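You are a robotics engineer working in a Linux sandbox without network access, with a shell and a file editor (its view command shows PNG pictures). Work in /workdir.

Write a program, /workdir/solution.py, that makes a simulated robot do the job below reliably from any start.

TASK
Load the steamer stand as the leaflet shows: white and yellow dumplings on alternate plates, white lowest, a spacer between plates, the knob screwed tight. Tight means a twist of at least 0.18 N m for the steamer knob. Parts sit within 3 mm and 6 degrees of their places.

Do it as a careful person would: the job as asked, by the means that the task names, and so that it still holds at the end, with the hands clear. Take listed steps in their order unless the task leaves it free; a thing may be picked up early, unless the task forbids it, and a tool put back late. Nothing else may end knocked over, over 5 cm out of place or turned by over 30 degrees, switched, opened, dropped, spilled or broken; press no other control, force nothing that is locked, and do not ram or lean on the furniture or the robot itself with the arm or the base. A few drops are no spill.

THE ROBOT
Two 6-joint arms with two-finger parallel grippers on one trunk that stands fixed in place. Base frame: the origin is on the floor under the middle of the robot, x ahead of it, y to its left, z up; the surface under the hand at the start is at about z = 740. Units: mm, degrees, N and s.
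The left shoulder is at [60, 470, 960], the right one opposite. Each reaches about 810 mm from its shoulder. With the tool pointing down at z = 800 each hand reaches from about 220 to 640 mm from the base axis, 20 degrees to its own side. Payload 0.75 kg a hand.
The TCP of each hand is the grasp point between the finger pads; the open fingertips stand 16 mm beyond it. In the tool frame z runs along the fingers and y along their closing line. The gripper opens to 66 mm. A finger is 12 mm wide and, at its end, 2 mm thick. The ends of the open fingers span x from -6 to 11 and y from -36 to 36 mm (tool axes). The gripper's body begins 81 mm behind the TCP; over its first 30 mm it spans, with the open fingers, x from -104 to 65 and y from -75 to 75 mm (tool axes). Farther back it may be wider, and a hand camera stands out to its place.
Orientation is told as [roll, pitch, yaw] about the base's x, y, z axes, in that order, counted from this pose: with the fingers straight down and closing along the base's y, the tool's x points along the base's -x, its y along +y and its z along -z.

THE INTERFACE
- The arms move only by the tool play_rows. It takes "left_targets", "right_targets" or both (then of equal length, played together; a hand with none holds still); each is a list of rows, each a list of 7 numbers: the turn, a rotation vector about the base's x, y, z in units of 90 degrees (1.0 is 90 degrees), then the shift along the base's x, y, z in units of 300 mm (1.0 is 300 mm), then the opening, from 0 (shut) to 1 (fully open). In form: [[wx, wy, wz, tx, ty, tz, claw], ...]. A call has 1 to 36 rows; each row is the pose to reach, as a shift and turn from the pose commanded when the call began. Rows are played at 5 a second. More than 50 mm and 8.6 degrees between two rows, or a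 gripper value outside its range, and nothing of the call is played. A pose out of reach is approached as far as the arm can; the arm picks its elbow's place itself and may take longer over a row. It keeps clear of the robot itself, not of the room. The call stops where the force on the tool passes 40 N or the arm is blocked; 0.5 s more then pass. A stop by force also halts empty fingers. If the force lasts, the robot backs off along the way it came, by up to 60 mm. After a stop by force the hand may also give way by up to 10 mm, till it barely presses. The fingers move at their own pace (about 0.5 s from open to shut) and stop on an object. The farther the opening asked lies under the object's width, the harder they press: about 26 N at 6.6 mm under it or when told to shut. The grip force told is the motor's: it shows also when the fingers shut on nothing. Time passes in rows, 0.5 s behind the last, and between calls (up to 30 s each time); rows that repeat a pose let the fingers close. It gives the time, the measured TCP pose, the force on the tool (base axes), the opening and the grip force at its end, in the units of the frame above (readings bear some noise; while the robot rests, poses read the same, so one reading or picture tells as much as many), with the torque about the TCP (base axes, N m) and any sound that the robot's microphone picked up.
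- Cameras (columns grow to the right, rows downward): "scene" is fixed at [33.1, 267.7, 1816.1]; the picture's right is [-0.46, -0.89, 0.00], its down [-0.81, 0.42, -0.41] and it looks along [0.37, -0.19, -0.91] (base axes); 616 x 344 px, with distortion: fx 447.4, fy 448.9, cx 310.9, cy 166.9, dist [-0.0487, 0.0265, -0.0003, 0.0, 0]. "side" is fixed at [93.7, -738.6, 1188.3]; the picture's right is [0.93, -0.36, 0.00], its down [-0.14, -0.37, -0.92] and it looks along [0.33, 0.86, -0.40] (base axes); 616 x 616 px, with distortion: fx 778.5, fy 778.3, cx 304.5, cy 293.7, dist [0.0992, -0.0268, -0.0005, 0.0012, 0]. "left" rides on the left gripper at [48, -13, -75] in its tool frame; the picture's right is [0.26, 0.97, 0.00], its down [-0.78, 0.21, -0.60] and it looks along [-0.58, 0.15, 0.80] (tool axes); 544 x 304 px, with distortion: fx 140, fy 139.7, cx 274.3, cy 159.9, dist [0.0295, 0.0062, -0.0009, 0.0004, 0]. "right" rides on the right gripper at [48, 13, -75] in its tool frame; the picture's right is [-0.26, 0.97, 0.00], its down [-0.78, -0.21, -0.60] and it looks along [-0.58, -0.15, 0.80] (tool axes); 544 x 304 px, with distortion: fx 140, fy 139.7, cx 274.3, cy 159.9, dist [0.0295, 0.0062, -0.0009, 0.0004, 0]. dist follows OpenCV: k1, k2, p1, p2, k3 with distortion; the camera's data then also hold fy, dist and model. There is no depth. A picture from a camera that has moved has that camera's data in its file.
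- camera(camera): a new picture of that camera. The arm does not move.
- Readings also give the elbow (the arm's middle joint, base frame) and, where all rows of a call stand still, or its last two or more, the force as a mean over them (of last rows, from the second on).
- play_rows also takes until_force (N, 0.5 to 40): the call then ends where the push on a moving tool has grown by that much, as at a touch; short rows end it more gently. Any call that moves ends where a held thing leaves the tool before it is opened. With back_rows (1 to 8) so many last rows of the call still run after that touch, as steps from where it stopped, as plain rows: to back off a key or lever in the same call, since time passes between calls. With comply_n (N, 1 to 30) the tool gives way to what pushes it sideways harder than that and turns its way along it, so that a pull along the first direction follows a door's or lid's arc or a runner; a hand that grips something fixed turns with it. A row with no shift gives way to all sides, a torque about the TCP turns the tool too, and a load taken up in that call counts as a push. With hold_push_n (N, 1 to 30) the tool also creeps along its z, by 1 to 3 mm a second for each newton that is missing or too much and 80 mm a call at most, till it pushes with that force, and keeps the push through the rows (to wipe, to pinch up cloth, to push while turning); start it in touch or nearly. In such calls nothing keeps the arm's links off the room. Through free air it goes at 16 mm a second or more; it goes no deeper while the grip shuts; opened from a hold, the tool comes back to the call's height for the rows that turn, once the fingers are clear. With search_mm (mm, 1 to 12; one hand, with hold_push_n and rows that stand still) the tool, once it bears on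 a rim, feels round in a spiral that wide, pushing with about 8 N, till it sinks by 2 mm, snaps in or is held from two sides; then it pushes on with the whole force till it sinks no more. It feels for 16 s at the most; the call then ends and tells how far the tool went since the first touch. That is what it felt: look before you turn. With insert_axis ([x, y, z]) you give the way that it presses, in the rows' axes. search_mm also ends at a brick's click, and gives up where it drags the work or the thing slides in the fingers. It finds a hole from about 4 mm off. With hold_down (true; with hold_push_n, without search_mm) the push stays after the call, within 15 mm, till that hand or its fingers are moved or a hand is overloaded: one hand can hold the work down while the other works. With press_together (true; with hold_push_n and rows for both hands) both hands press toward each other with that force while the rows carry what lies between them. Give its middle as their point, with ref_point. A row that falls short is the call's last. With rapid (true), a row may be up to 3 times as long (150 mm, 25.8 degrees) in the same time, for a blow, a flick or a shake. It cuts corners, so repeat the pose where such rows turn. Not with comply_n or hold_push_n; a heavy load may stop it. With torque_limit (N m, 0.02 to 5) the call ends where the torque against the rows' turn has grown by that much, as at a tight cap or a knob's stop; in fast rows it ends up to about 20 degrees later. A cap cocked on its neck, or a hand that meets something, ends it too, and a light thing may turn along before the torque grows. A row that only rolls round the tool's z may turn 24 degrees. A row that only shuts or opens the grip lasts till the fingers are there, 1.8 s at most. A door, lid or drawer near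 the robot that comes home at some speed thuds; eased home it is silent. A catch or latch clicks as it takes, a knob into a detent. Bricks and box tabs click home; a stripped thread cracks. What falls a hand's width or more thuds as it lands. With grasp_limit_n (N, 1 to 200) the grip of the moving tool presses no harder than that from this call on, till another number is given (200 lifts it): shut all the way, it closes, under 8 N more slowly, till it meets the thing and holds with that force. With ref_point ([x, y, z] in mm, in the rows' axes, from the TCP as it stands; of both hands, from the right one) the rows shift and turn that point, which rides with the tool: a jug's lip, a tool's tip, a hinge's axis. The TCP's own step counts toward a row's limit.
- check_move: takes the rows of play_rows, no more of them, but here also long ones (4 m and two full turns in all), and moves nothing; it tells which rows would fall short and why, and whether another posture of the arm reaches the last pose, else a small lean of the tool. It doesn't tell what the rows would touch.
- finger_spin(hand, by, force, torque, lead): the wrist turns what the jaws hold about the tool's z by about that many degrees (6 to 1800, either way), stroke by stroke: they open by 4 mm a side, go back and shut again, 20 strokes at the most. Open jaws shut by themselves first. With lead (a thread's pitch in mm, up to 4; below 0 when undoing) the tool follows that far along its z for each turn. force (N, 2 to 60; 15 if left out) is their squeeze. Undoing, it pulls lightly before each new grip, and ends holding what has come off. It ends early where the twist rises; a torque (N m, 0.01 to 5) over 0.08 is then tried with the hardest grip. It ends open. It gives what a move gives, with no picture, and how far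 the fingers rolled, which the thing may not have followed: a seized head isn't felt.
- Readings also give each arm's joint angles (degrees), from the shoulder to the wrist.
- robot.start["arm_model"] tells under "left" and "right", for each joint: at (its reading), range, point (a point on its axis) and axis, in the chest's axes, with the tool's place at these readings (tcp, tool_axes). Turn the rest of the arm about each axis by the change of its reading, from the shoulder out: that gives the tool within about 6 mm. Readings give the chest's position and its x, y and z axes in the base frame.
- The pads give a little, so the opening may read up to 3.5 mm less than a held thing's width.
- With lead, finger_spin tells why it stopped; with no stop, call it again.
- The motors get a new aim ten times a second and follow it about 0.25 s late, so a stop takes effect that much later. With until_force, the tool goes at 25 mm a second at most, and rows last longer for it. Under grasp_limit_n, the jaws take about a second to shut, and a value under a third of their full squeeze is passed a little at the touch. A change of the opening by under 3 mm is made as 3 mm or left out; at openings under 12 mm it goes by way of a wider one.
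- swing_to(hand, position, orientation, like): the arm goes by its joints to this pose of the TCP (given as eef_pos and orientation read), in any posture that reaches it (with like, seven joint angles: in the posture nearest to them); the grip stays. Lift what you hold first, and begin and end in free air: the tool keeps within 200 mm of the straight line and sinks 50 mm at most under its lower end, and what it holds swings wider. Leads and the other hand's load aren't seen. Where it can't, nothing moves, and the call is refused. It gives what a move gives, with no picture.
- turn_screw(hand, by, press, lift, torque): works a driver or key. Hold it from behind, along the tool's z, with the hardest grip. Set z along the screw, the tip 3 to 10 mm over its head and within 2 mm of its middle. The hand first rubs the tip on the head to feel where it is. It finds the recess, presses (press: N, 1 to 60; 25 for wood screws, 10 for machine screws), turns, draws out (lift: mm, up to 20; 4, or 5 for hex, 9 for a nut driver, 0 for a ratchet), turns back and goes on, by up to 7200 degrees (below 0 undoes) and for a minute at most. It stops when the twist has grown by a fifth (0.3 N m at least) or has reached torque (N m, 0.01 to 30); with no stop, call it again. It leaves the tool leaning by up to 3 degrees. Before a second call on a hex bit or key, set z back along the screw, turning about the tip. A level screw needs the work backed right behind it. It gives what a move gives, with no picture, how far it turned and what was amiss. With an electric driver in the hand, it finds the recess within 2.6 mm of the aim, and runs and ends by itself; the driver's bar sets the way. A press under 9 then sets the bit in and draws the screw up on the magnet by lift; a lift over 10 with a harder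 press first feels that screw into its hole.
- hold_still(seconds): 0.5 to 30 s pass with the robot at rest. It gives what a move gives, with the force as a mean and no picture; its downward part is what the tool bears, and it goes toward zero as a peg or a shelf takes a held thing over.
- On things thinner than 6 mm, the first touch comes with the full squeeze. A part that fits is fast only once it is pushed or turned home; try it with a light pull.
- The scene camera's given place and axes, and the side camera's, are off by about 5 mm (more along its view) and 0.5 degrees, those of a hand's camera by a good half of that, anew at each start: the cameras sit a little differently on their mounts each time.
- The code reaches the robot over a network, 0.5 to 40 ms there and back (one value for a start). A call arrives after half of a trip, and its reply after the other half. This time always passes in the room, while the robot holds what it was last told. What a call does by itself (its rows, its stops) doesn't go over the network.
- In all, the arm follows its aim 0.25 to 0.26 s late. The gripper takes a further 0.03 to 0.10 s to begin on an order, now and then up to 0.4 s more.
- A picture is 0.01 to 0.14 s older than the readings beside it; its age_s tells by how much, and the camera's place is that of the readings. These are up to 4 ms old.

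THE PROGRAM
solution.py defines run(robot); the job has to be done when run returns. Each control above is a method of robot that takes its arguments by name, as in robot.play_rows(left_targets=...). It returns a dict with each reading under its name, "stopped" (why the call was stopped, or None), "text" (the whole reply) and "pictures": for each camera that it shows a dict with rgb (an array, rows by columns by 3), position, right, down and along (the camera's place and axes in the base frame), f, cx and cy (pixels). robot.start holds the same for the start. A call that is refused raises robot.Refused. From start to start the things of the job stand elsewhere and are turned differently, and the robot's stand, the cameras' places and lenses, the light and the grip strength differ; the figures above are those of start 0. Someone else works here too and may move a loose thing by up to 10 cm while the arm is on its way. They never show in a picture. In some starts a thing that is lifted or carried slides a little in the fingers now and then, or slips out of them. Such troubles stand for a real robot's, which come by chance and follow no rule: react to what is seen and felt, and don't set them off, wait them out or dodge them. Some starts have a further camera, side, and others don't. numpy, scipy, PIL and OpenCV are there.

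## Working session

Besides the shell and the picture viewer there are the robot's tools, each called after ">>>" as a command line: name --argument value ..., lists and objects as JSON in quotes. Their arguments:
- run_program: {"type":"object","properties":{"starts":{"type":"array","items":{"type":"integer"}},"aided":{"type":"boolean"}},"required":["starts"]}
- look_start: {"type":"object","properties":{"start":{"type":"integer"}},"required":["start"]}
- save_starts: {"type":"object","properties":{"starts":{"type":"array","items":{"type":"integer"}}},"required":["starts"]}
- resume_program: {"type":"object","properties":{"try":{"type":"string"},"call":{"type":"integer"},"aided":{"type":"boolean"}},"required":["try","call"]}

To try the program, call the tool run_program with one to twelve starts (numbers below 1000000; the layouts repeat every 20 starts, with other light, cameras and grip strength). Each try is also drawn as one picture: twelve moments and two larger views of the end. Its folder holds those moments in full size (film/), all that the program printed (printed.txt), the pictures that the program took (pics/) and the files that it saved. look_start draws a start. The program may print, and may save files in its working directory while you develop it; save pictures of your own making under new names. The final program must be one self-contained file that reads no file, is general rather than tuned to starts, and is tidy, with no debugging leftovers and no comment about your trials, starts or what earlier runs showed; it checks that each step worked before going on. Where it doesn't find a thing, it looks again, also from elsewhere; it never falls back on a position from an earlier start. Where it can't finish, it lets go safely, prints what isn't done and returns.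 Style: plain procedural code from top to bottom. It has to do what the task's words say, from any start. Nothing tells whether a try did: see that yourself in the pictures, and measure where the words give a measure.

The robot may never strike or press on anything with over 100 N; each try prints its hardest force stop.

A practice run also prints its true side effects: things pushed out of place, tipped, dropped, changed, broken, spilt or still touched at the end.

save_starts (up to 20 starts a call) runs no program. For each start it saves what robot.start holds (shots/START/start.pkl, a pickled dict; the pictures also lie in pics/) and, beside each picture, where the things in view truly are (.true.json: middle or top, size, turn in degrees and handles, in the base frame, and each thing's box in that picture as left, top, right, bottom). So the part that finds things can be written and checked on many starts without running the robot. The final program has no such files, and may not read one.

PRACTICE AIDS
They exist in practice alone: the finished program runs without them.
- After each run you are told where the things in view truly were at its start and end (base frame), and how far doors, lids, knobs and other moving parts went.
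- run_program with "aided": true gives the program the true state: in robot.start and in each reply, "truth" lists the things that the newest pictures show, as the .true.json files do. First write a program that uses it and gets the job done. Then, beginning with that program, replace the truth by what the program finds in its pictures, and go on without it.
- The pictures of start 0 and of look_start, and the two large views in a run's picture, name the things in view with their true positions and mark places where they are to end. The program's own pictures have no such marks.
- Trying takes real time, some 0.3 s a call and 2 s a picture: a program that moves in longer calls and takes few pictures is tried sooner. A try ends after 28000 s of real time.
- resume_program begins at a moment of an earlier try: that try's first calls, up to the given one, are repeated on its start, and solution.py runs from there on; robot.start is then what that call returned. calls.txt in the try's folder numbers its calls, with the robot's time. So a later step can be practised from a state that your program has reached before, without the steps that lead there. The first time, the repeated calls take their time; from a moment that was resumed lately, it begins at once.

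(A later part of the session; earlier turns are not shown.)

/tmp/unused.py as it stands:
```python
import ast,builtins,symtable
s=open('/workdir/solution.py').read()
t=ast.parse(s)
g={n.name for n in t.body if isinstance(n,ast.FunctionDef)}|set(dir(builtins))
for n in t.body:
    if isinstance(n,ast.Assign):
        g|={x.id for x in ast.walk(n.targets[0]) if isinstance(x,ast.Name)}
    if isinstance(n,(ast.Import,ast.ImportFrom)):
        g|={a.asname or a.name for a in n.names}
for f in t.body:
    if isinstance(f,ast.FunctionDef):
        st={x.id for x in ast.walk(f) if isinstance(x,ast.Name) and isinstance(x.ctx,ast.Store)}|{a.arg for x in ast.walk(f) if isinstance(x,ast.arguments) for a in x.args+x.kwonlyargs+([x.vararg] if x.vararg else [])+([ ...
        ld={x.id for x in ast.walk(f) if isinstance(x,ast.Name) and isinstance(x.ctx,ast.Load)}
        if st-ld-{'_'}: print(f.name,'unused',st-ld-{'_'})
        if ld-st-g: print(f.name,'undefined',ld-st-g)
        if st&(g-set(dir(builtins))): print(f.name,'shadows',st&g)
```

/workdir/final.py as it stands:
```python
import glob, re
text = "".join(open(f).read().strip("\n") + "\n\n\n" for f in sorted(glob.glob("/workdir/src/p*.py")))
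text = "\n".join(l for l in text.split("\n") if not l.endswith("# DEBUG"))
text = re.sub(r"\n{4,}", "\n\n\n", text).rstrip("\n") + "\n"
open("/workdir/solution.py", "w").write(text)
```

```bash
cd /workdir && python final.py && ls /tmp/unused.py; awk 'length>120' solution.py | wc -l; wc solution.py; cp solution.py dev/solution_038.py; ls runs/038_start85; cat runs/038_start85/trace.txt | cut -c1-170 | head -150
```

```text
/tmp/unused.py
0
 2000 11943 93798 solution.py
calls.txt
film
film.png
log.pkl
pics
printed.txt
solution.py
trace.txt
  find plate (369,226,754)0.91 (564,224,754)0.86 (368,406,754)0.84 (586,421,754)0.71 (573,-255,753)0.26
  find stand (524,24,745)0.69
  find yellow (494,-275,756)0.96 (493,-334,756)0.96 (552,-278,756)0.96 (497,-218,756)0.96 (556,-219,756)0.95 (550,-335,756)0.95 (410,99,756)0.27 (340,58,756)0.27
[-0.3 -0.1 -0.1 -0.  -0.1  4.5 -2.6 -3.5 -3.6  0.  -0.3 -0.2  0.3 -0.6  0.2  0.2  0.   0. ]
[ 0.3 -0.   0.3 -0.5 -2.1 -1.8  2.  -5.5  0.3  0.1  0.1 -0.1 -0.3  0.6 -0.3 -0.2 -0.2  0.1]
  find knob (322,-72,765)0.88 (722,145,754)0.28L78 (229,9,754)0.20L77
  find spacer (401,39,749)0.92 (416,96,749)0.92 (332,58,749)0.89 (768,4,749)0.52L90 (773,28,748)0.40L89
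  find white (382,-272,756)0.84 (439,-216,755)0.81 (384,-212,755)0.81 (437,-271,755)0.81 (437,-271,755)0.80 (434,-328,756)0.75 (378,-328,756)0.73 (745,5,756)0.45
== take knob 52 left head -100 tilt 42
  locate 53 left knob [322.58 -72.82 739.41] [ 0.35 -0.26] yaw 0.0 score 0.95 share 1.00 
  width 26.2
  gauge 59 [0.46 0.02 0.32] [0.01 0.87 0.  ] share 0.97 0.97 width 26.2
  gauge 61 [ 0.11 -0.13 -0.03] [-0.    0.29 -0.  ] share 1.00 1.00 width 26.2
  set down [-0.53  0.3  -0.09]
  locate 68 left knob [360.07 105.77 740.  ] [-0.5   0.51] yaw -20.0 score 0.94 share 1.00 
stand shift [523.7   24.58 745.23] [418.7  -75.42 740.  ]
== take stand 69 left head -80 tilt 47
  locate 71 left stand [523.71  24.39 739.23] [ 0.01 -0.19] yaw 0.0 score 0.45 share 0.59 
  width 7.7
  locate 81 left stand [421.05 -65.16 739.18] [ 2.35 10.26] yaw 0.0 score 0.52 share 0.66 
stand shift [421.05 -65.16 745.23] [421.05 -75.16 740.  ]
== take stand 82 right head -10 tilt 47
  locate 84 right stand [420.5  -65.49 739.19] [-0.55 -0.33] yaw 0.0 score 0.50 share 0.66 
  width 7.7
  locate 93 right stand [419.24 -70.16 739.2 ] [-1.81  5.  ] yaw 0.0 score 0.63 share 0.76 
  locate 96 left stand [420.12 -69.53 739.21] [0.88 0.63] yaw 0.0 score 0.55 share 0.71 
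== take plate 98 left head 120 tilt 47
  locate 100 left plate [367.39 407.04 740.26] [-0.26 -0.2 ] yaw 50.3 score 0.77 share 0.81 
  width 17.0
  gauge 108 [ 0.39  0.05 -1.15] [ 0.14  0.37 -0.16] share 0.96 0.96 width 17.0
  gauge 111 [ 0.03  0.03 -0.05] [ 0.25  0.08 -0.11] share 0.99 0.99 width 17.0
  watch 116 0.69 0.69
  in 117 [ 0.5   0.7  -1.41]
  in 118 [ 0.1  -0.19  1.38]
  watch 119 0.74 0.74
  in 124 [-0.19  0.12 -0.27]
  locate 128 left plate [419.7  -68.61 749.34] [-0.41  0.93] yaw -100.8 score 0.90 share 0.96 
  locate 131 right plate [419.36 -69.64 749.22] [-0.34 -1.04] yaw -100.8 score 0.95 share 0.98 
== take spacer 133 right head 10 tilt 47
  locate 135 right spacer [401.    39.61 739.76] [ 0.   -0.32] yaw 0.0 score 0.94 share 0.81 
  width 17.3
  gauge 141 [ 0.32  0.13 -0.48] [-0.01 -0.8  -0.01] share 0.90 0.90 width 17.3
  gauge 144 [ 1.03  0.22 -1.4 ] [0.07 1.06 0.08] share 0.96 0.96 width 17.3
  watch 148 0.99 0.99
  in 149 [0.9  0.2  7.24]
  gauge 151 [-0.47 -0.16  0.54] [ 0.04 -0.77  0.04] share 0.94 0.94 width 17.3
  watch 155 0.99 0.99
  in 156 [0.85 0.1  6.22]
  gauge 158 [-0.2  -0.08  0.12] [ 0.02 -0.35  0.03] share 0.92 0.92 width 17.3
  watch 161 0.98 0.98
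  in 162 [-0.23  0.02 -0.26]
  in 163 [-0.57  0.2   0.13]
  watch 164 0.98 0.98
  in 168 [-0.48  0.13  0.7 ]
  locate 172 right plate [419.51 -69.84 749.12] [ 0.15 -0.2 ] yaw -100.9 score 0.97 share 1.00 
  brass 21
== take white 173 right head 110 tilt 37
  locate 175 right white [ 440.86 -215.56  742.3 ] [0.87 0.5 ] yaw 0.0 score 0.70 share 0.92 
  width 29.8
  gauge 183 [-0.67  0.6  -0.64] [0.03 0.03 0.02] share 0.72 0.72 width 29.8
  gauge 187 [ 0.64  0.06 -0.48] [0.01 0.02 0.01] share 0.64 0.66 width 29.8
  locate 187 right plate [419.38 -69.27 749.1 ] [-0.13  0.57] yaw -100.8 score 0.72 share 0.86 
  set down [-0.23 -0.62 -0.13]
  locate 194 right plate [419.17 -69.43 748.88] [-0.2  -0.16] yaw -101.0 score 0.88 share 0.89 
  locate 194 right white [459.3  -56.43 752.75] [-0.54 -0.97] yaw 9.8 score 0.95 share 1.00 
  off by [-0.54 -0.97]
== take white 195 right head -50 tilt 30
  locate 198 right white [ 383.2  -212.85  742.65] [-0.94  0.11] yaw 0.0 score 0.52 share 1.00 
  width 27.8
  gauge 204 [ 0.14 -0.1  -0.32] [ 0.   -0.01  0.  ] share 0.58 0.58 width 28.5
  gauge 208 [-0.16  0.15 -0.02] [ 0.01 -0.01  0.01] share 0.50 0.50 width 28.5
  locate 208 right plate [419.05 -69.69 748.97] [-0.12 -0.26] yaw -101.0 score 0.91 share 0.91 
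  set down [-0.27 -1.56 -0.41]
  locate 214 right plate [419.02 -69.53 748.86] [-0.03  0.16] yaw -101.0 score 0.91 share 0.93 
  locate 214 right white [386.49 -42.59 752.75] [-0.11 -1.3 ] yaw 50.0 score 0.95 share 1.00 
  off by [-0.11 -1.3 ]
== take white 215 right head 140 tilt 30
  locate 218 right white [ 437.15 -271.45  742.88] [0.11 0.51] yaw -0.0 score 0.75 share 1.00 
  width 27.8
  gauge 224 [ 0.17 -0.11 -0.74] [-0.01  0.   -0.  ] share 0.66 0.66 width 28.5
  gauge 226 [-0.18  0.01  0.56] [-0.01  0.02 -0.01] share 0.58 0.58 width 28.5
  locate 226 right plate [419.27 -69.72 748.98] [ 0.24 -0.19] yaw -100.9 score 0.77 share 0.84 
  set down [0.88 1.41 1.79]
  locate 234 right plate [419.26 -69.41 748.92] [-0.    0.31] yaw -100.9 score 0.83 share 0.86 
  locate 234 right white [ 411.52 -111.18  752.74] [0.41 0.45] yaw -29.9 score 0.95 share 1.00 
  off by [0.41 0.45]
== take knob 235 left head -10 tilt 10
  locate 237 left knob [359.92 105.34 739.97] [-0.15 -0.42] yaw -20.0 score 0.88 share 0.88 
  width 26.2
  gauge 243 [-1.67 -0.11 -0.07] [-0.11 -3.81 -0.03] share 0.82 0.82 width 26.2
  gauge 245 [ 0.62 -0.21 -0.14] [-0.03  0.45 -0.01] share 0.87 0.87 width 26.2
  set down [ 0.23 -0.64  0.33]
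  locate 254 left knob [311.48  13.92 739.99] [ 0.91 -1.34] yaw -40.0 score 0.92 share 1.00 
  locate 256 left plate [419.51 -69.03 749.3 ] [0.25 0.39] yaw -101.0 score 0.94 share 0.96 
== take plate 258 left head 20 tilt 47
  locate 259 left plate [563.48 224.88 740.48] [-0.22  0.07] yaw 15.0 score 0.85 share 0.92 
  width 18.2
  gauge 265 [ 0.15 -0.12 -0.08] [-0.45  0.51 -0.03] share 0.92 0.92 width 18.2
  gauge 268 [ 0.24 -0.09 -0.25] [0.05 0.02 0.11] share 0.98 0.98 width 18.2
  watch 271 0.90 0.90
  in 272 [ 0.28 -0.76  0.97]
  in 273 [ 0.38 -0.35 -0.04]
  watch 274 0.88 0.88
  in 278 [0.18 0.39 0.56]
  locate 282 left plate [419.64 -68.87 791.22] [0.13 0.16] yaw -43.2 score 0.93 share 0.96 
  locate 285 right plate [419.15 -69.37 791.09] [-0.49 -0.51] yaw -43.3 score 0.95 share 0.98 
== take spacer 287 right head 50 tilt 20
  locate 289 right spacer [332.95  58.22 739.66] [ 0.37 -0.58] yaw 0.0 score 0.97 share 0.84 
  width 17.6
  gauge 296 [ 0.09  0.32 -0.47] [ 0.01 -1.05  0.  ] share 0.77 0.77 width 17.6
  gauge 299 [ 0.55 -0.03 -0.29] [-0.07  1.03 -0.03] share 0.88 0.88 width 17.6
  watch 305 0.99 0.99
  in 306 [ 1.06 -0.43  1.44]
  in 307 [ 0.43 -0.64  0.92]
  watch 308 0.99 0.99
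  in 311 [ 0.62 -0.26  0.45]
  locate 315 right plate [419.39 -69.58 791.1 ] [ 0.23 -0.21] yaw -43.2 score 0.95 share 0.98 
  brass 44
== take yellow 316 right head -20 tilt 42
  locate 318 right yellow [ 496.4  -217.42  743.55] [-0.22 -0.23] yaw 0.0 score 0.95 share 1.00 
  width 29.4
  gauge 324 [-1.12 -0.1   0.71] [-0.01 -0.03 -0.01] share 0.73 0.73 width 29.4
  gauge 328 [-0.27  0.22  0.27] [ 0. -0.  0.] share 0.74 0.74 width 29.4
  locate 328 right plate [419.4  -69.67 791.07] [ 0.01 -0.09] yaw -43.3 score 0.74 share 0.85 
  set down [0.36 0.51 1.39]
  locate 335 right plate [419.3  -69.76 790.88] [-0.1  -0.09] yaw -43.3 score 0.88 share 0.91 
  locate 335 right yellow [429.46 -28.13 794.74] [ 0.29 -0.22] yaw -0.0 score 0.96 share 1.00 
  off by [ 0.29 -0.22]
== take yellow 336 right head 50 tilt 20
  locate 340 right yellow [ 556.22 -218.83  743.64] [ 0.12 -0.01] yaw -0.0 score 0.96 share 1.00 
  width 29.1
  gauge 346 [-0.15  0.16  0.52] [0.02 0.03 0.01] share 0.63 0.63 width 29.1
  gauge 350 [ 0.47 -0.69 -0.18] [-0.04  0.   -0.02] share 0.66 0.66 width 29.1
  locate 350 right plate [419.19 -69.5  791.33] [-0.11  0.25] yaw -43.3 score 0.85 share 0.86 
  set down [-0.87  0.28  1.42]
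  locate 356 right plate [419.34 -69.89 791.23] [ 0.15 -0.39] yaw -43.3 score 0.87 share 0.91 
  locate 356 right yellow [450.67 -99.88 794.75] [ 0.04 -0.5 ] yaw 20.0 score 0.95 share 1.00 
  off by [ 0.04 -0.5 ]
== take yellow 357 right head -30 tilt 20
  locate 360 right yellow [ 494.44 -274.36  743.59] [-0.09 -0.47] yaw 0.0 score 0.96 share 1.00 
  width 27.8
  gauge 367 [ 0.21 -0.26  0.47] [-0.02  0.01 -0.01] share 0.65 0.65 width 28.2
  gauge 371 [ 0.35 -0.05 -0.55] [-0.01  0.02 -0.  ] share 0.62 0.62 width 28.2
  locate 371 right plate [419.37 -69.42 791.2 ] [0.03 0.47] yaw -43.4 score 0.85 share 0.84 
  set down [0.22 0.22 1.15]
  locate 377 right plate [419.15 -69.59 791.13] [-0.22 -0.17] yaw -43.5 score 0.85 share 0.86 
  locate 377 right yellow [377.26 -84.31 794.75] [-0.66 -2.49] yaw 19.8 score 0.95 share 1.00 
  off by [-0.66 -2.49]
== take yellow 378 right head -0 tilt 20
  locate 379 right yellow [377.25 -84.42 794.75] [-0.01 -0.11] yaw 19.8 score 0.95 share 1.00 
```

View /workdir/runs/038_start85/film.png

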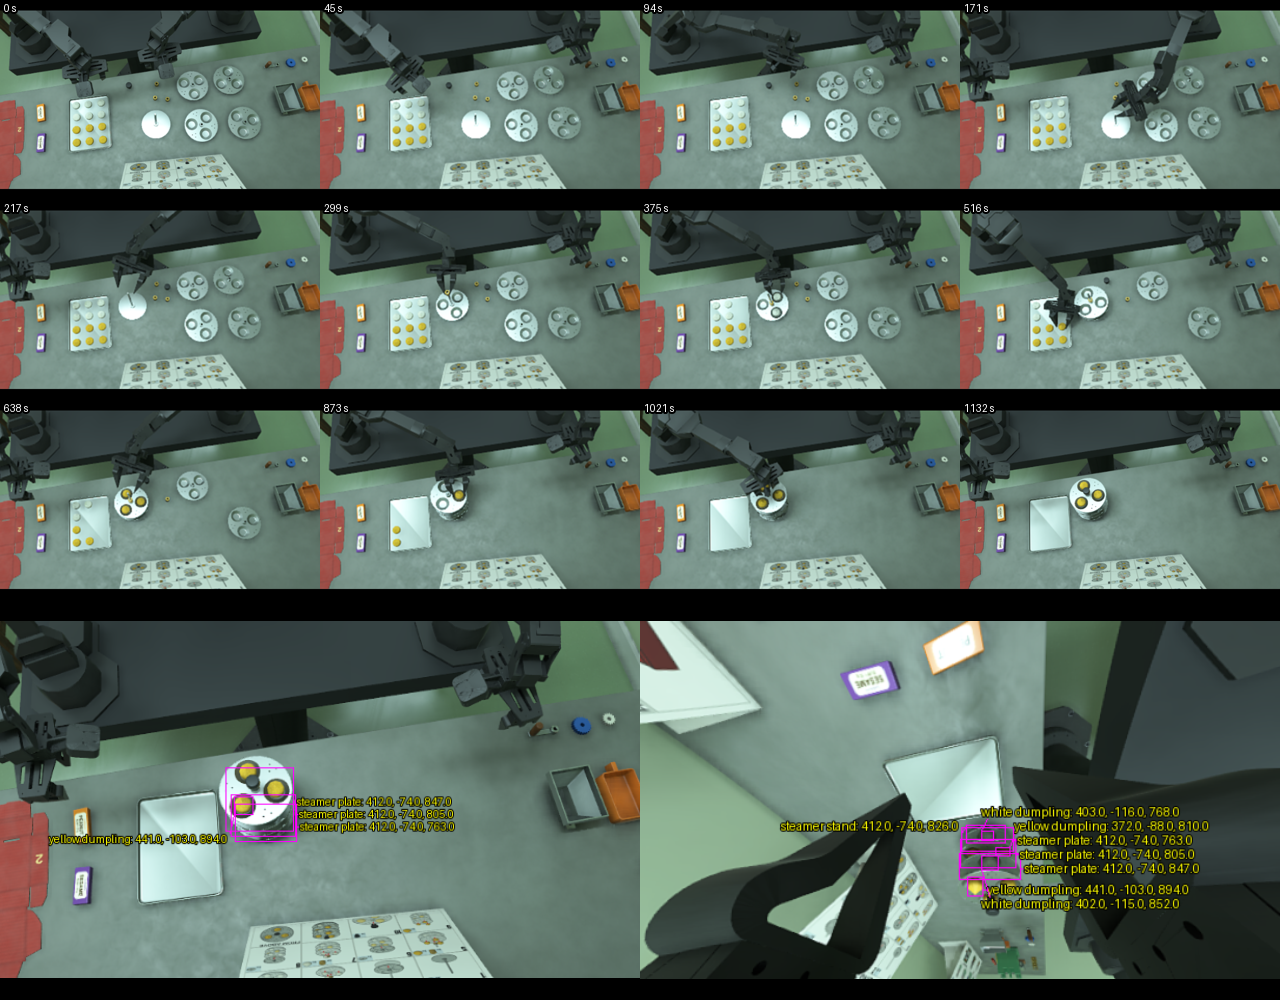

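```bash
cd /workdir && grep -E "off by|== take (plate|white|yellow)" runs/038_start85/trace.txt | cut -c1-120; tail -40 runs/038_start85/trace.txt | cut -c1-150; echo; for d in runs/038_*; do echo -n "$d "; grep "off by" $d/trace.txt | tr -d '[]' | awk '{printf "%.1f ", sqrt($3*$3+$4*$4)}'; echo; done
```

```text
== take plate 98 left head 120 tilt 47
== take white 173 right head 110 tilt 37
  off by [-0.54 -0.97]
== take white 195 right head -50 tilt 30
  off by [-0.11 -1.3 ]
== take white 215 right head 140 tilt 30
  off by [0.41 0.45]
== take plate 258 left head 20 tilt 47
== take yellow 316 right head -20 tilt 42
  off by [ 0.29 -0.22]
== take yellow 336 right head 50 tilt 20
  off by [ 0.04 -0.5 ]
== take yellow 357 right head -30 tilt 20
  off by [-0.66 -2.49]
== take yellow 378 right head -0 tilt 20
  off by [-0.52 -2.56]
== take yellow 394 right head -0 tilt 20
  off by [ 0.17 -0.29]
== take plate 415 left head 70 tilt 47
== take white 478 right head -60 tilt 37
  off by [-1.17 -0.16]
== take white 500 right head -80 tilt 30
  off by [0.59 0.47]
== take white 521 right head -60 tilt 20
  off by [-0.52 -0.16]
== take plate 544 left head 60 tilt 47
== take yellow 571 right head -30 tilt 37
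  off by [-0.91  0.21]
== take yellow 591 right head -40 tilt 20
  off by [0.06 0.34]
== take yellow 611 right head -20 tilt 20
  off by [ 0.11 -0.59]
  screwed 105 0.03 0.00 [418.34 -70.89 932.82] [-0.8, 1.0, 9.1] 25.6
  screwed 210 0.04 0.01 [417.93 -70.29 932.63] [6.9, 7.2, 15.6] 25.6
  screwed 311 -0.01 -0.04 [418.23 -69.88 932.34] [-9.6, -12.0, 3.0] 25.6
  locate 682 right plate [418.38 -70.66 874.9 ] [ 0.1  -0.12] yaw -41.5 score 0.95 share 0.93 
  screwed 416 0.03 0.00 [418.03 -70.47 935.13] [5.2, 6.5, 5.6] 26.2
  screwed 521 0.05 0.02 [418.34 -70.58 934.82] [-2.9, -3.1, 0.0] 26.2
  screwed 621 0.05 0.01 [418.14 -70.58 934.42] [2.8, 3.4, 2.3] 26.2
  locate 699 right plate [418.32 -70.42 874.97] [-0.06  0.24] yaw -41.7 score 0.95 share 0.91 
  screwed 726 0.04 0.00 [418.33 -70.38 932.83] [11.5, 12.3, 12.7] 26.2
  screwed 831 0.03 -0.00 [418.63 -70.58 932.43] [3.5, 2.9, 9.5] 26.2
  screwed 931 0.08 0.04 [417.83 -70.89 932.12] [-3.6, -5.2, 3.0] 26.2
  locate 713 right plate [418.39 -70.53 874.91] [ 0.07 -0.11] yaw -41.7 score 0.95 share 0.89 
  screwed 1036 0.06 0.02 [418.04 -70.59 931.99] [-2.0, -3.0, 5.4] 26.2
  screwed 1141 0.06 0.01 [418.35 -70.6  931.26] [2.3, 2.6, 9.5] 26.2
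  screwed 1242 0.05 0.00 [418.35 -70.61 930.88] [-1.8, -1.5, 10.8] 26.2
  locate 726 right plate [418.34 -70.25 874.87] [-0.05  0.27] yaw -41.8 score 0.92 share 0.92 
  screwed 1347 0.06 0.01 [418.54 -71.67 936.23] [-7.0, -6.5, 4.5] 26.2
  screwed 1452 0.00 -0.04 [417.13 -70.37 935.62] [-1.8, -0.1, 10.9] 26.2
  screwed 1476 0.03 -0.01 [417.12 -69.87 935.62] [3.1, 6.6, 7.5] 26.2
  screwed 1500 0.02 -0.03 [417.42 -69.56 935.64] [4.0, 5.4, 7.2] 26.2
  screwed 1524 0.05 0.01 [417.82 -69.36 935.64] [-12.1, -11.5, 1.4] 26.2
  screwed 1548 0.04 0.00 [418.02 -69.26 935.46] [-0.7, 1.3, 7.5] 26.2
  locate 745 right plate [418.72 -70.45 875.08] [ 0.38 -0.2 ] yaw -42.6 score 0.95 share 0.92 
  screwed 1572 0.05 0.01 [417.83 -70.67 935.23] [4.6, 5.0, 5.4] 26.2
  screwed 1596 0.05 0.01 [417.83 -70.47 935.23] [-1.4, 0.4, 2.7] 26.2
  screwed 1620 0.06 0.02 [418.03 -70.27 935.14] [4.2, 3.6, 4.0] 26.2
  screwed 1644 0.09 0.04 [418.53 -70.07 934.96] [13.1, 14.6, 11.4] 26.2
  screwed 1668 0.05 0.01 [418.83 -70.06 934.97] [11.2, 11.1, 9.6] 26.2
  screwed 1692 0.04 -0.00 [419.03 -70.37 934.96] [-0.2, -0.2, 1.0] 26.2
  screwed 1716 0.04 -0.00 [419.03 -70.47 934.87] [4.2, 4.4, 2.9] 26.2
  screwed 1740 0.03 -0.01 [419.13 -70.56 934.67] [7.5, 8.4, 7.5] 26.2
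  screwed 1764 0.06 0.01 [418.93 -71.07 934.66] [14.3, 16.0, 11.2] 26.2
  screwed 1788 0.04 -0.01 [418.84 -71.38 934.56] [3.4, 3.2, 6.6] 26.2
  screwed 1812 0.07 0.03 [418.43 -71.48 934.65] [-11.5, -13.8, -0.6] 26.2
  screwed 1836 0.08 0.04 [418.44 -71.48 934.44] [14.1, 14.1, 12.7] 26.2
  screwed 1859 0.17 0.12 [418.24 -71.38 934.23] [1.6, 1.9, 2.4] 26.2
  locate 771 right plate [416.15 -72.87 874.89] [-2.57 -2.42] yaw -43.5 score 0.93 share 0.92 
  screwed 1867 0.29 0.24 [416.14 -73.41 935.43] [-2.2, -2.5, 11.5] 26.2
  screwed 1875 0.36 0.32 [416.14 -73.41 935.43] [-7.4, -7.4, 8.8] 26.2
The steamer is loaded and its knob is tight.

runs/038_start137 0.2 2.0 1.7 2.5 1.7 0.7 2.8 2.2 0.6 2.1 0.7 0.6 0.9 1.4 1.8 1.1 0.5 1.6 
runs/038_start157 2.0 0.9 0.6 1.3 1.4 1.0 1.1 0.4 0.5 1.5 1.3 1.3 2.0 1.6 
runs/038_start80 0.4 1.2 0.9 0.7 0.4 1.5 1.1 1.3 0.2 0.1 0.9 1.8 
runs/038_start81 0.7 1.7 1.5 0.1 0.7 2.1 1.2 0.6 1.0 3.0 1.2 0.8 0.4 0.4 
runs/038_start82 0.7 2.9 0.6 0.9 0.4 0.7 4.4 2.1 2.8 1.6 0.8 1.2 1.5 2.8 0.9 0.2 1.4 
runs/038_start84 2.8 0.6 1.0 0.1 4.3 0.1 0.8 3.4 0.6 0.5 2.3 2.0 0.7 0.5 0.4 1.0 0.7 
runs/038_start85 1.1 1.3 0.6 0.4 0.5 2.6 2.6 0.3 1.2 0.8 0.5 0.9 0.3 0.6 
runs/038_start87 1.2 3.3 1.3 2.8 1.5 2.2 0.8 0.5 2.6 1.9 2.7 1.8 0.3 0.7 1.9 1.6 1.6 1.4 1.2 
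runs/038_start90 1.5 1.4 0.5 1.3 1.4 1.3 1.5 0.1 1.5 2.1 0.4 0.7 1.6 
runs/038_start95 1.9 0.4 1.4 2.2 1.3 1.0 0.4 0.7 0.9 1.2 1.1 1.0 0.9 1.1 
runs/038_start98 2.6 0.8 0.5 2.2 1.1 1.0 0.4 0.6 1.4 2.3 1.6 0.7 0.4 2.5 1.8 1.1 
runs/038_start99 1.7 1.0 2.8 1.9 1.0 1.1 0.8 1.5 1.6 1.6 0.2 0.9 1.1 1.4 
```

```bash
cd /workdir && cat src/p8_job.py
```

```text
# ----------------------------------------------------------------- the job

def tray_hand():
    return nearer_hand(STATE["tray"].mean(0))


def reach_excess(spots):
    """By how much the stand would be too far there for both hands to load it and one to turn the knob."""
    reaches = [from_shoulder(hand, spots) for hand in HANDS]
    return np.maximum(np.min(reaches, 0) - UPRIGHT_REACH, np.max(reaches, 0) - LEANING_REACH)


def stand_spot(shunned=None):
    """The nearest place within reach, and away from a shunned part, to which the stand can be drawn."""
    start = np.r_[middle(deck())[:2], TABLE]
    spots = start + grid(250, 5).reshape(-1, 3)
    excess = [reach_excess(spots) / (20 if shunned else 1),
              RADIUS["stand"] - TABLE_MARGIN - inside(STATE["table"], spots)]
    for share in (1, 0.75, 0.5):
        places, radius = start + share * (spots - start), PLATE_RADIUS + 8 if share == 1 else RADIUS["stand"]
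        excess.append(radius + inside(STATE["tray"], places))
        excess += [radius + PLATE_RADIUS + 7 - apart(frame(places), plate["pose"]) for plate in loose("plate")]
    costs = length(spots - start) + 30 * np.maximum(excess, 0).sum(0)
    costs += 2 * np.maximum(from_shoulder(tray_hand(), spots) - UPRIGHT_REACH - 15, 0)
    for part in loose(*STAND_ROOM):
        costs += 60 * (apart(frame(spots), part["pose"]) < STAND_ROOM[part["kind"]])
    if shunned:
        gained = apart(frame(spots), shunned["pose"]) - apart(frame(start), shunned["pose"])
        costs += 10 * np.maximum(40 - gained, 0) + 1000 * ((spots - start) @ (middle(shunned) - start) > 0)
        for part in loose(*RESTING_LEANS):
            costs += 30 * np.maximum(PLATE_RADIUS + 20 - apart(frame(spots), part["pose"]), 0)
    return spots[costs.argmin()]


def shove_deck(hand, goal, pace):
    """Slide or turn the gripped top of the stand to this pose, let it go and measure it."""
    target = goal @ np.linalg.inv(deck()["pose"]) @ tool_pose(hand)
    shift_stand(goal, lying_on(deck()))
    glide(hand, target, pace, free=False)
    let_go(hand, goal)
    inspect(hand)


def slide_stand(spot):
    """Slide the stand to a spot. From arm's length, where the hand has to lie flat, it comes only part of the way."""
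    top = deck()
    shift, tilts = (spot - middle(top)) * [1, 1, 0], TILTS[-1:]
    if arm_length(top) > LEANING_REACH + 20:
        shift, tilts = 60 * unit(shift), FAR_TILTS
    goal = shifted(top["pose"], shift)
    print("stand shift", middle(top), spot)  # DEBUG
    shove_deck(seize(top, goal[None], headroom(top), tilts), goal, 8)


def make_room(part):
    """Free a part that no hand gets at: take the dumpling next to it off the plate, or slide the stand away."""
    cargo = sorted(lying_on(deck()), key=lambda other: length(middle(other) - middle(part)))
    neighbours = [other for other in cargo if other["kind"] in SOFT and other["placed"]]
    if neighbours and cargo[0] is part and not part["placed"]:
        stand_up(neighbours[0])
        return
    spot = stand_spot(part)
    beside = 60 < apart(part["pose"], deck()["pose"]) < 160 and middle(part)[2] < TABLE + 30
    slides = len(placed("plate")) <= LOW_STACK and apart(frame(spot), deck()["pose"]) > 8
    require(beside and slides, f"no hand gets at the {NAME[part['kind']]}")
    slide_stand(spot)


def draw_stand_near():
    """Clear the small parts out of the stand's way and slide it over the table until it is within reach."""
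    for _ in range(4):
        spot, start = stand_spot(), middle(deck())
        way = [{"kind": "stand", "pose": frame(start + share * (spot - start))} for share in (1, 0.75, 0.5, 0.3)]
        for part in loose(*STAND_ROOM):
            gaps = [apart(part["pose"], stop["pose"]) for stop in way]
            if gaps[0] < STAND_ROOM[part["kind"]] or min(gaps) < RADIUS["stand"] + 28 or lean(part["pose"]) > 20:
                stand_up(part, way)
        if apart(frame(spot), deck()["pose"]) < 9:
            return
        slide_stand(spot)


def plate_yaws(level):
    """The ways in which a plate may be turned. No well is to lie right behind the rod for the hand that fills it."""
    if not placed("plate"):
        return bearing(middle(deck()) - shoulder(tray_hand())) + STAGGER * (np.arange(6) + 0.5)
    return bearing(placed("plate")[0]["pose"][:3, 0]) + STAGGER * (level + np.array([0, 2, 4]))


def stagger_error(plate):
    """By how much the top plate has to turn to stand crosswise to the one below it."""
    return wrapped(plate_yaws(len(placed("plate")) - 1)[0] - bearing(plate["pose"][:3, 0]), 2 * STAGGER)


def square_plate():
    """Turn the top plate by its hub until its wells lie between those of the plate below."""
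    plate = deck()
    for _ in range(5):
        if abs(stagger_error(plate)) < 2.5:
            return
        print("stagger", stagger_error(plate))  # DEBUG
        hand = seize(plate, plate["pose"][None], headroom(plate))
        # The shutting fingers may turn the hub until its flats lie against them.
        confirm(plate, [look(hand)])
        shove_deck(hand, nudged(plate["pose"], np.eye(6)[5] * stagger_error(plate)), 4)
    require(abs(stagger_error(plate)) < 3.5, "the plate does not stay turned as it should")


def put_on_rod(kind, yaws):
    """A held part hides the stand, so its hand measures that beforehand and the other keeps watch."""
    goals = next_seat(kind, yaws)
    rise = TABLE + ROD_TOP + 18 - goals[0, 2, 3]
    part = ready(kind, goals, rise)
    hand, grasp, goal, _ = plan(part, grasps(part, TILTS), goals, rise)
    require(hand, f"no hand gets at the {kind}")
    park(OTHER[hand])
    travel(hand, shifted(goal @ np.linalg.inv(part["pose"]) @ grasp, rise * UP), FULL_OPENING)
    inspect(hand)
    goals, watch = next_seat(kind, yaws), look(OTHER[hand])
    take(part, goals, rise, hands=[hand])
    thread(hand, carry(hand, goals, rise)[0], watch)
    view = inspect(hand)
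    if kind == "spacer" and not brass_shows(view, part["pose"]):
        forget(part)
        raise RuntimeError("the spacer does not show on the rod")


def add_dumpling(kind, well):
    for tolerance in (1.8, 1.8, 1.8, 2.2, 2.6):
        seated = [part for part in known(kind) if in_well(part, well, 8 if part["placed"] else tolerance)]
        if seated:
            seated[0]["placed"] = True
            return
        dumpling = ready(kind, well_seats(well), HOVER)
        set_down(take(dumpling, well_seats(well), HOVER), well_seats(well))
        print("  off by", (dumpling["pose"] - well_seats(well)[0])[:2, 3])  # DEBUG
    raise RuntimeError("the dumpling does not stay in the middle of its well")


def over_knob(hand, height):
    """The upright tool pose on the rod's axis from which a stroke begins."""
    joints = joints_for(hand, frame(np.r_[deck()["pose"][:2, 3], TABLE + height], attitude(0, 0)))
    joints[5] = SIDE[hand] * STROKE_END
    return tool_pose(hand, joints)


def stroke_left(hand):
    return SIDE[hand] * STATE[hand]["joints"][5] + STROKE_END


def press(hand, force):
    """Bear down on what the hand grips, so that the stand stays flat and still."""
    STATE[hand]["load"] = -force
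    glide(hand, shifted(tool_pose(hand, STATE[hand]["expected"]), (-0.5 if force else 0.5) * UP), free=False)


def plate_depth(hand):
    """How far below a hand's camera the top plate is seen to lie."""
    view = uncovered(look(hand), deck())
    found = fit([view], "plate", deck()["pose"], [3, 3, 6, 2, 2, 5], (5, 3, 2, 1.5))
    print("  depth", len(LOG) - 1, found["pose"][:3, 3], found["share"])  # DEBUG
    return view["pose"][2, 3] - found["pose"][2, 3]


def knob_way():
    """Goals, rise, tilts and hands for the knob: the nearer hand has to hold it from straight above."""
    return next_seat("knob", YAWS), 18, np.zeros(1), [nearer_hand(middle(deck()))]


def start_knob():
    """Set the knob on the rod and turn it until its thread holds against a light pull."""
    knob = ready("knob", *knob_way())
    hand = take(knob, *knob_way())
    arm = STATE[hand]
    for aside in feel_round(2.5, 6):
        travel(hand, over_knob(hand, KNOB_GRIP + 28))
        view = look(hand)
        gauge(hand, view)
        require(length(arm["grip"][:2, 3]) < 3.5 and lean(arm["grip"]) > 174, "the knob sits askew in the fingers")
        confirm(deck(), [view])
        require(abs(stagger_error(deck())) < 4.5, "the top plate has turned")
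        place = over_knob(hand, KNOB_GRIP)
        place = shifted(place, (next_seat("knob", 0) - place @ arm["grip"])[:3, 3] + aside)
        descend(hand, place, (15, 8), 0.7, 3)
        glide(hand, shifted(place, -3 * UP), 3, free=False)
        print("  knob on", (tool_pose(hand) - place)[:3, 3], arm["grip"][:3, 3])  # DEBUG
        press(hand, 4)
        print("  pressed", (tool_pose(hand) - place)[:3, 3])  # DEBUG
        knob["placed"] = True
        roll(hand, stroke_left(hand))
        confirm(deck(), [look(hand)])
        lowest, depth = tool_pose(hand), plate_depth(hand)
        print("  rolled", (tool_pose(hand) - place)[:3, 3])  # DEBUG
        arm["load"] = 0.0
        glide(hand, shifted(lowest, 6 * UP), 4, free=False)
        print("  pull", (tool_pose(hand) - lowest)[:3, 3])  # DEBUG
        knob["placed"] = plate_depth(hand) - depth < 2.5
        if knob["placed"]:
            glide(hand, lowest, 4, free=False)
            knob["pose"], arm["holds"] = next_seat("knob", 0), None
            set_opening(hand, GAPE["knob"])
            return
        glide(hand, shifted(lowest, 25 * UP), 6)
    raise RuntimeError("the knob does not take the thread")


def grip_knob(hand):
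    if apart(tool_pose(hand), deck()["pose"]) < 8 and lean(tool_pose(hand)) > 176:
        glide(hand, shifted(tool_pose(hand), 18 * UP))
        roll(hand, stroke_left(hand) - 2 * STROKE_END)
    else:
        park(OTHER[hand])
        travel(hand, over_knob(hand, KNOB_GRIP + 35), GAPE["knob"])
    confirm(deck(), [look(hand)])
    descend(hand, over_knob(hand, KNOB_GRIP), (8, 0), 0.8, 2.5)
    set_opening(hand, 0, 2, grasp_limit_n=200)
    require(abs(STATE[hand]["width"] - GRIP_WIDTH["knob"]) < 4, "the fingers missed the knob")


def tighten_knob():
    """Screw the knob down stroke by stroke, in small steps once the twist rises.

    The twist counts from what the wrist and the free thread take by themselves.
    """
    hand = nearer_hand(middle(deck()))
    STATE["busy"] = deck()
    twist, tight = 0.0, False
    for _ in range(16):
        grip_knob(hand)
        press(hand, KNOB_PRESS)
        rising = [0.0]
        while not tight and stroke_left(hand) > 8 and len(rising) - np.argmax(rising) < 6:
            step = 8 if twist > 0.08 else 24 if STATE["screwed"] > 1400 else 105
            step = min(step, stroke_left(hand))
            STATE["twists"].append(roll(hand, step))
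            STATE["screwed"] += step
            twist = STATE["twists"][-1] - np.median(STATE["twists"][:15])
            print("  screwed %.0f %.2f %.2f" % (STATE["screwed"], STATE["twists"][-1], twist), tool_pose(hand)[:3, 3], LOG[-1][2][hand + "_contact_force"], STATE[hand]["width"])  # DEBUG
            if twist > 0.08:
                rising.append(twist)
            tight = twist > 1.45 * TIGHT or min(rising[-2:]) > 1.15 * TIGHT
        press(hand, 0)
        set_opening(hand, GAPE["knob"])
        if tight:
            return
    raise RuntimeError("the knob does not come tight")


def withdraw():
    """Put down whatever is held and bring both hands up clear of the work."""
    for hand in HANDS:
        arm = STATE[hand]
        part = arm["holds"]
        if part and part["placed"]:
            arm["holds"] = part = None
        arm["load"] = WEIGHT.get(part["kind"], 0.0) if part else 0.0
        if not part and arm["opening"] == 0:
            set_opening(hand, arm["width"] + 12)
        pose = tool_pose(hand)
        heights = np.arange(TABLE + ROD_TOP + 60 - pose[2, 3], 0, -10)
        above = [pose for pose in shifted(pose, np.outer(heights, UP)) if joint_margin(joints_for(hand, pose)) > -3]
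        if above:
            glide(hand, above[0])
        if part:
            put_aside(hand)


def tidy_up():
    """Set aside the small parts that have strayed onto a plate or too near to the stand."""
    for flat in [deck(), *loose("plate")]:
        for part in sorted(lying_on(flat), key=lambda part: -middle(part)[2]):
            seated = part["kind"] in SOFT and any(in_well(part, well, 9) for well in well_centres())
            if not part["placed"] and not seated:
                stand_up(part)
    for part in loose(*STAND_ROOM) if placed("plate") else ():
        if apart(part["pose"], deck()["pose"]) < STAND_ROOM[part["kind"]] - 12:
            stand_up(part)


def load_steamer():
    """Do what is still to be done, in the leaflet's order."""
    if not placed("plate") or len(placed("plate")) <= LOW_STACK and reach_excess(middle(deck())) > 25:
        draw_stand_near()
    for level in range(max(len(placed("plate")) - 1, 0), len(FILLINGS)):
        if len(placed("plate")) == level:
            if level:
                # Once the stack is tall, no hand may get past it to fetch the knob.
                ready("knob", *knob_way())
            put_on_rod("plate", plate_yaws(level))
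        if len(placed(*SOFT)) == 3 * level:
            square_plate()
        if len(placed("spacer")) == level < COUNT["spacer"]:
            put_on_rod("spacer", YAWS)
        for well in sorted(well_centres(), key=lambda well: -from_shoulder(tray_hand(), apply(deck()["pose"], well))):
            add_dumpling(FILLINGS[level], well)
        square_plate()
    if not placed("knob"):
        start_knob()
    tighten_knob()


def attempt(*steps):
    """Take these steps in turn. Tells whether all of them went well."""
    try:
        for step in steps:
            step()
    except (RuntimeError, STATE["robot"].Refused) as mishap:
        print(f"Mishap: {mishap}.")
        return False
    return True


def look_around():
    if "table" in STATE:
        search(middle(STATE["busy"]))
    else:
        survey()
    for kind in COUNT:
        require(not missing(kind), f"a {NAME[kind]} is not in sight")
    for part in loose(*RESTING_LEANS):
        if part["doubtful"]:
            STATE["busy"] = part
            examine(part)
    STATE["busy"] = deck()


def clear_hands():
    for hand in HANDS:
        park(hand)


def run(robot):
    begin(robot)
    setbacks, done = [], False
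    while not done and setbacks.count(len(placed(*COUNT))) < ATTEMPTS:
        done = attempt(withdraw, look_around, tidy_up, load_steamer)
        if len(placed(*COUNT)) not in setbacks:
            STATE["failed"] = []
        STATE["failed"] += [tool_pose(hand) for hand in HANDS]
        setbacks.append(len(placed(*COUNT)))
    for _ in range(3):
        if attempt(withdraw, clear_hands):
            break
    if done:
        print("The steamer is loaded and its knob is tight.")
    else:
        left = [f"{COUNT[kind] - len(placed(kind))} x {NAME[kind]}" for kind in COUNT
                if kind != "stand" and len(placed(kind)) < COUNT[kind]]
        print("Not done: the knob is not tight. Still to go on the stand:", ", ".join(left) or "nothing")
```

```bash
cd /workdir && python /tmp/unused.py; grep -n -E "DEBUG|LOG|pickle|open\(" solution.py; sed -n 1,110p solution.py
```

```text
"""Load the dumpling steamer as its leaflet shows.

The arms first calibrate themselves on the plates. Every part is then found in
a hand camera, taken, measured in the fingers, put in its place and looked at
again. Lengths are in mm, angles in degrees, poses are 4 x 4 matrices in the
base frame, and the pose of a part is that of the middle of its foot.
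"""
from functools import lru_cache

import cv2
import numpy as np
from scipy.ndimage import map_coordinates, maximum_filter
from scipy.spatial.transform import Rotation

# The robot.
HANDS = ("left", "right")
SIDE = {"left": 1, "right": -1}
OTHER = {"left": "right", "right": "left"}
UPPER_ARM, FOREARM, WRIST_TO_TCP = 305.9, 300.0, 199.7
FULL_OPENING = 66.0
JOINT_LOW = np.array([-120, -70, 26, -165, 14, -170])
JOINT_HIGH = np.array([120, 64, 166, 165, 120, 170])
PARKED = np.array([12, -5, 105, 0, 80, -75])
SAG = np.array([0, 0.184, 0.077, 0.19, 0.3, 0])  # degrees for each N m
DEAD_BAND = np.array([0.1, 0.5, 0.37, 0.12, 0.18, 0.09])
BAND_GROWTH = np.array([0, 0.081, 0, 0, 0, 0])
PLATFORM_EDGE, WIDE = 177.0, 1e5
# The platform, the trunk and the arms' bases as upright cylinders: x, y, radius and top.
BODY = np.array([(-WIDE, 0, WIDE + PLATFORM_EDGE, 835), (0, 0, 130, 2000), (60, 470, 110, 1010), (60, -470, 110, 1010)])
UPRIGHT_REACH, LEANING_REACH = 535.0, 690.0  # from the shoulder, at the height of the rod's top
FIRST_REACH = 520.0  # how far ahead the hands go before the parts are found
# How far joint angles, camera mount and arm base may be off their readings.
ERROR_SPREAD = np.array([0.7, 0.7, 0.7, 4, 3, 4, 2, 2, 4, 0.4, 0.4, 0.4, 2, 2, 1, 0.3, 0.3, 0.3])
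CAMERA_SIGHT = np.array([-0.5, 0.0, 0.866])
# The left gripper's rail, its carriages, the hand camera, a second camera's housing and the motor.
GRIPPER_BOXES = [((-20, -75, -103), (20, 75, -77)), ((20, -30, -103), (30, 30, -77)),
                 ((42, -25, -93), (65, -3, -71)), ((-106, -21, -150), (-30, 21, -104)),
                 ((-37, -32, -220), (30, 32, -103))]
# Sections of a finger: z, its span in x, its span in y beyond the half opening.
FINGER = [(16, (-4, 8.5), (0.5, 3)), (-12, (-14, 15), (1, 12)), (-38, (-23, 22), (2, 22)),
          (-47, (-27, 28), (2, 25)), (-58, (-27, 27), (3, 26)), (-76, (-17, 16), (3, 26))]

# The parts. A profile lists (radius, height) from the foot to the top.
TABLE = 740.0
TABLE_MARGIN = 20.0  # how far the table goes on beyond the outermost parts, at the least
CLUTTER_GAP, CLUTTER_TOP = 30.0, 90.0  # room left for whatever stands to either side of the parts
TRAY_FLOOR, TRAY_RIM, TRAY_MARGIN = 3.6, 14.0, 40.0
PLATE_FLAT, PLATE_TOP, PLATE_RADIUS = 14.0, 29.0, 75.5
WELL_OFFSET, WELL_RADIUS, WELL_FLOOR = 43.0, 26.6, 3.4
ROD_TOP = 173.0
FIRST_SEAT, PITCH, KNOB_SEAT = 9.3, 42.0, 170.0
FILLINGS = ("white", "yellow", "white", "yellow")
STAGGER = 60.0
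TIGHT = 0.18  # N m
DUMPLING = [(12, 0), (15.5, 5), (16.7, 10), (16.4, 16), (12.2, 22), (5.2, 27), (3, 29), (1, 31)]
PROFILE = {
    "stand": [(66, 0), (66, 7.3), (10, 7.3), (10, 15), (4, 15), (4, 165), (3.2, 165), (3.2, ROD_TOP)],
    "spacer": [(9, 0), (9, 20)],
    "knob": [(9, 0), (9, 11), (13.5, 21), (13.5, 32.5), (12.5, 34)],
    "white": DUMPLING,
    "yellow": DUMPLING,
}
# The mouths of a bore: radius, height, and whether they face up or down.
BORES = {"spacer": [(4.8, 20, 1), (4.8, 0, -1)]}
# How much a step in brightness and a step in gold count toward a part's edge.
CONTRAST = {"plate": (1, 0), "stand": (1, 0), "white": (1, 4), "yellow": (0, 1), "spacer": (0.5, 1)}
TUMBLED = (45, 68, 91, 112, 133, 156, 180)
STABLE = {0: 0.09, 91: 0.06, 133: 0.06}  # the likeliest leans, and by how much they are favoured
RESTING_LEANS = {"spacer": (90,), "knob": (78, 90, 180), "white": TUMBLED, "yellow": TUMBLED}
COUNT = {"plate": 4, "stand": 1, "yellow": 6, "knob": 1, "spacer": 3, "white": 6}
NAME = {**dict(zip(COUNT, COUNT)), "white": "white dumpling", "yellow": "yellow dumpling"}
MIDDLE = {"plate": PLATE_FLAT, "stand": 6, "yellow": 13, "white": 13, "spacer": 10, "knob": 26}
RADIUS = {"plate": PLATE_RADIUS, "stand": 66, "yellow": 17, "white": 17, "spacer": 9, "knob": 13.5}
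FLAT = ("plate", "stand")
SOFT = ("white", "yellow")
GOLDEN = ("spacer", "yellow")
WEIGHT = {"plate": 1.5}
GRIP_WIDTH = {"plate": 18, "stand": 8, "yellow": 33, "white": 33, "spacer": 18, "knob": 27}
GAPE = {"plate": 32, "stand": 32, "yellow": 42, "white": 42, "spacer": 32, "knob": 42}
TIP_HEIGHT = {"plate": 16.5, "stand": 65, "yellow": 8.5, "white": 8.5, "spacer": 4, "knob": 14}
SQUEEZE = {"yellow": 3.5, "white": 3.5}
TILTS = np.array([0, 10, 20, 30, 37, 42, 47])
ANY_TILTS = np.r_[-50:0:10, TILTS]
FAR_TILTS = np.arange(47, 67, 3)
YAWS = np.arange(0, 360, 10)
ATTEMPTS = 9
HELD_UP = 16.0  # N; the joints' friction alone reads less
HOVER = 45.0
STAND_ROOM = {"spacer": 112.0, "knob": 128.0}
LOW_STACK = 2  # plates; a taller stack tips if the stand is slid by its top
KNOB_GRIP, KNOB_PRESS, STROKE_END = 195.0, 9.0, 155.0
# Views over a hand's half of the table: x, y, turn of the hand and its tilt.
SWEEP = [(400, 60, 20, 30), (380, 200, 70, 30), (380, 380, 120, 15), (380, 200, 180, 0),
         (350, 30, 230, 15), (400, 100, 290, 30), (430, 350, 340, 30)]
UP = np.array([0.0, 0.0, 1.0])

# What is known at the moment: the robot, its arms, the calibration, the parts.
STATE = {}


# ---------------------------------------------------------------- geometry

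def require(condition, complaint):
    if not condition:
        raise RuntimeError(complaint)


def turn(vector):
    return Rotation.from_rotvec(np.array(vector, float), degrees=True).as_matrix()
```

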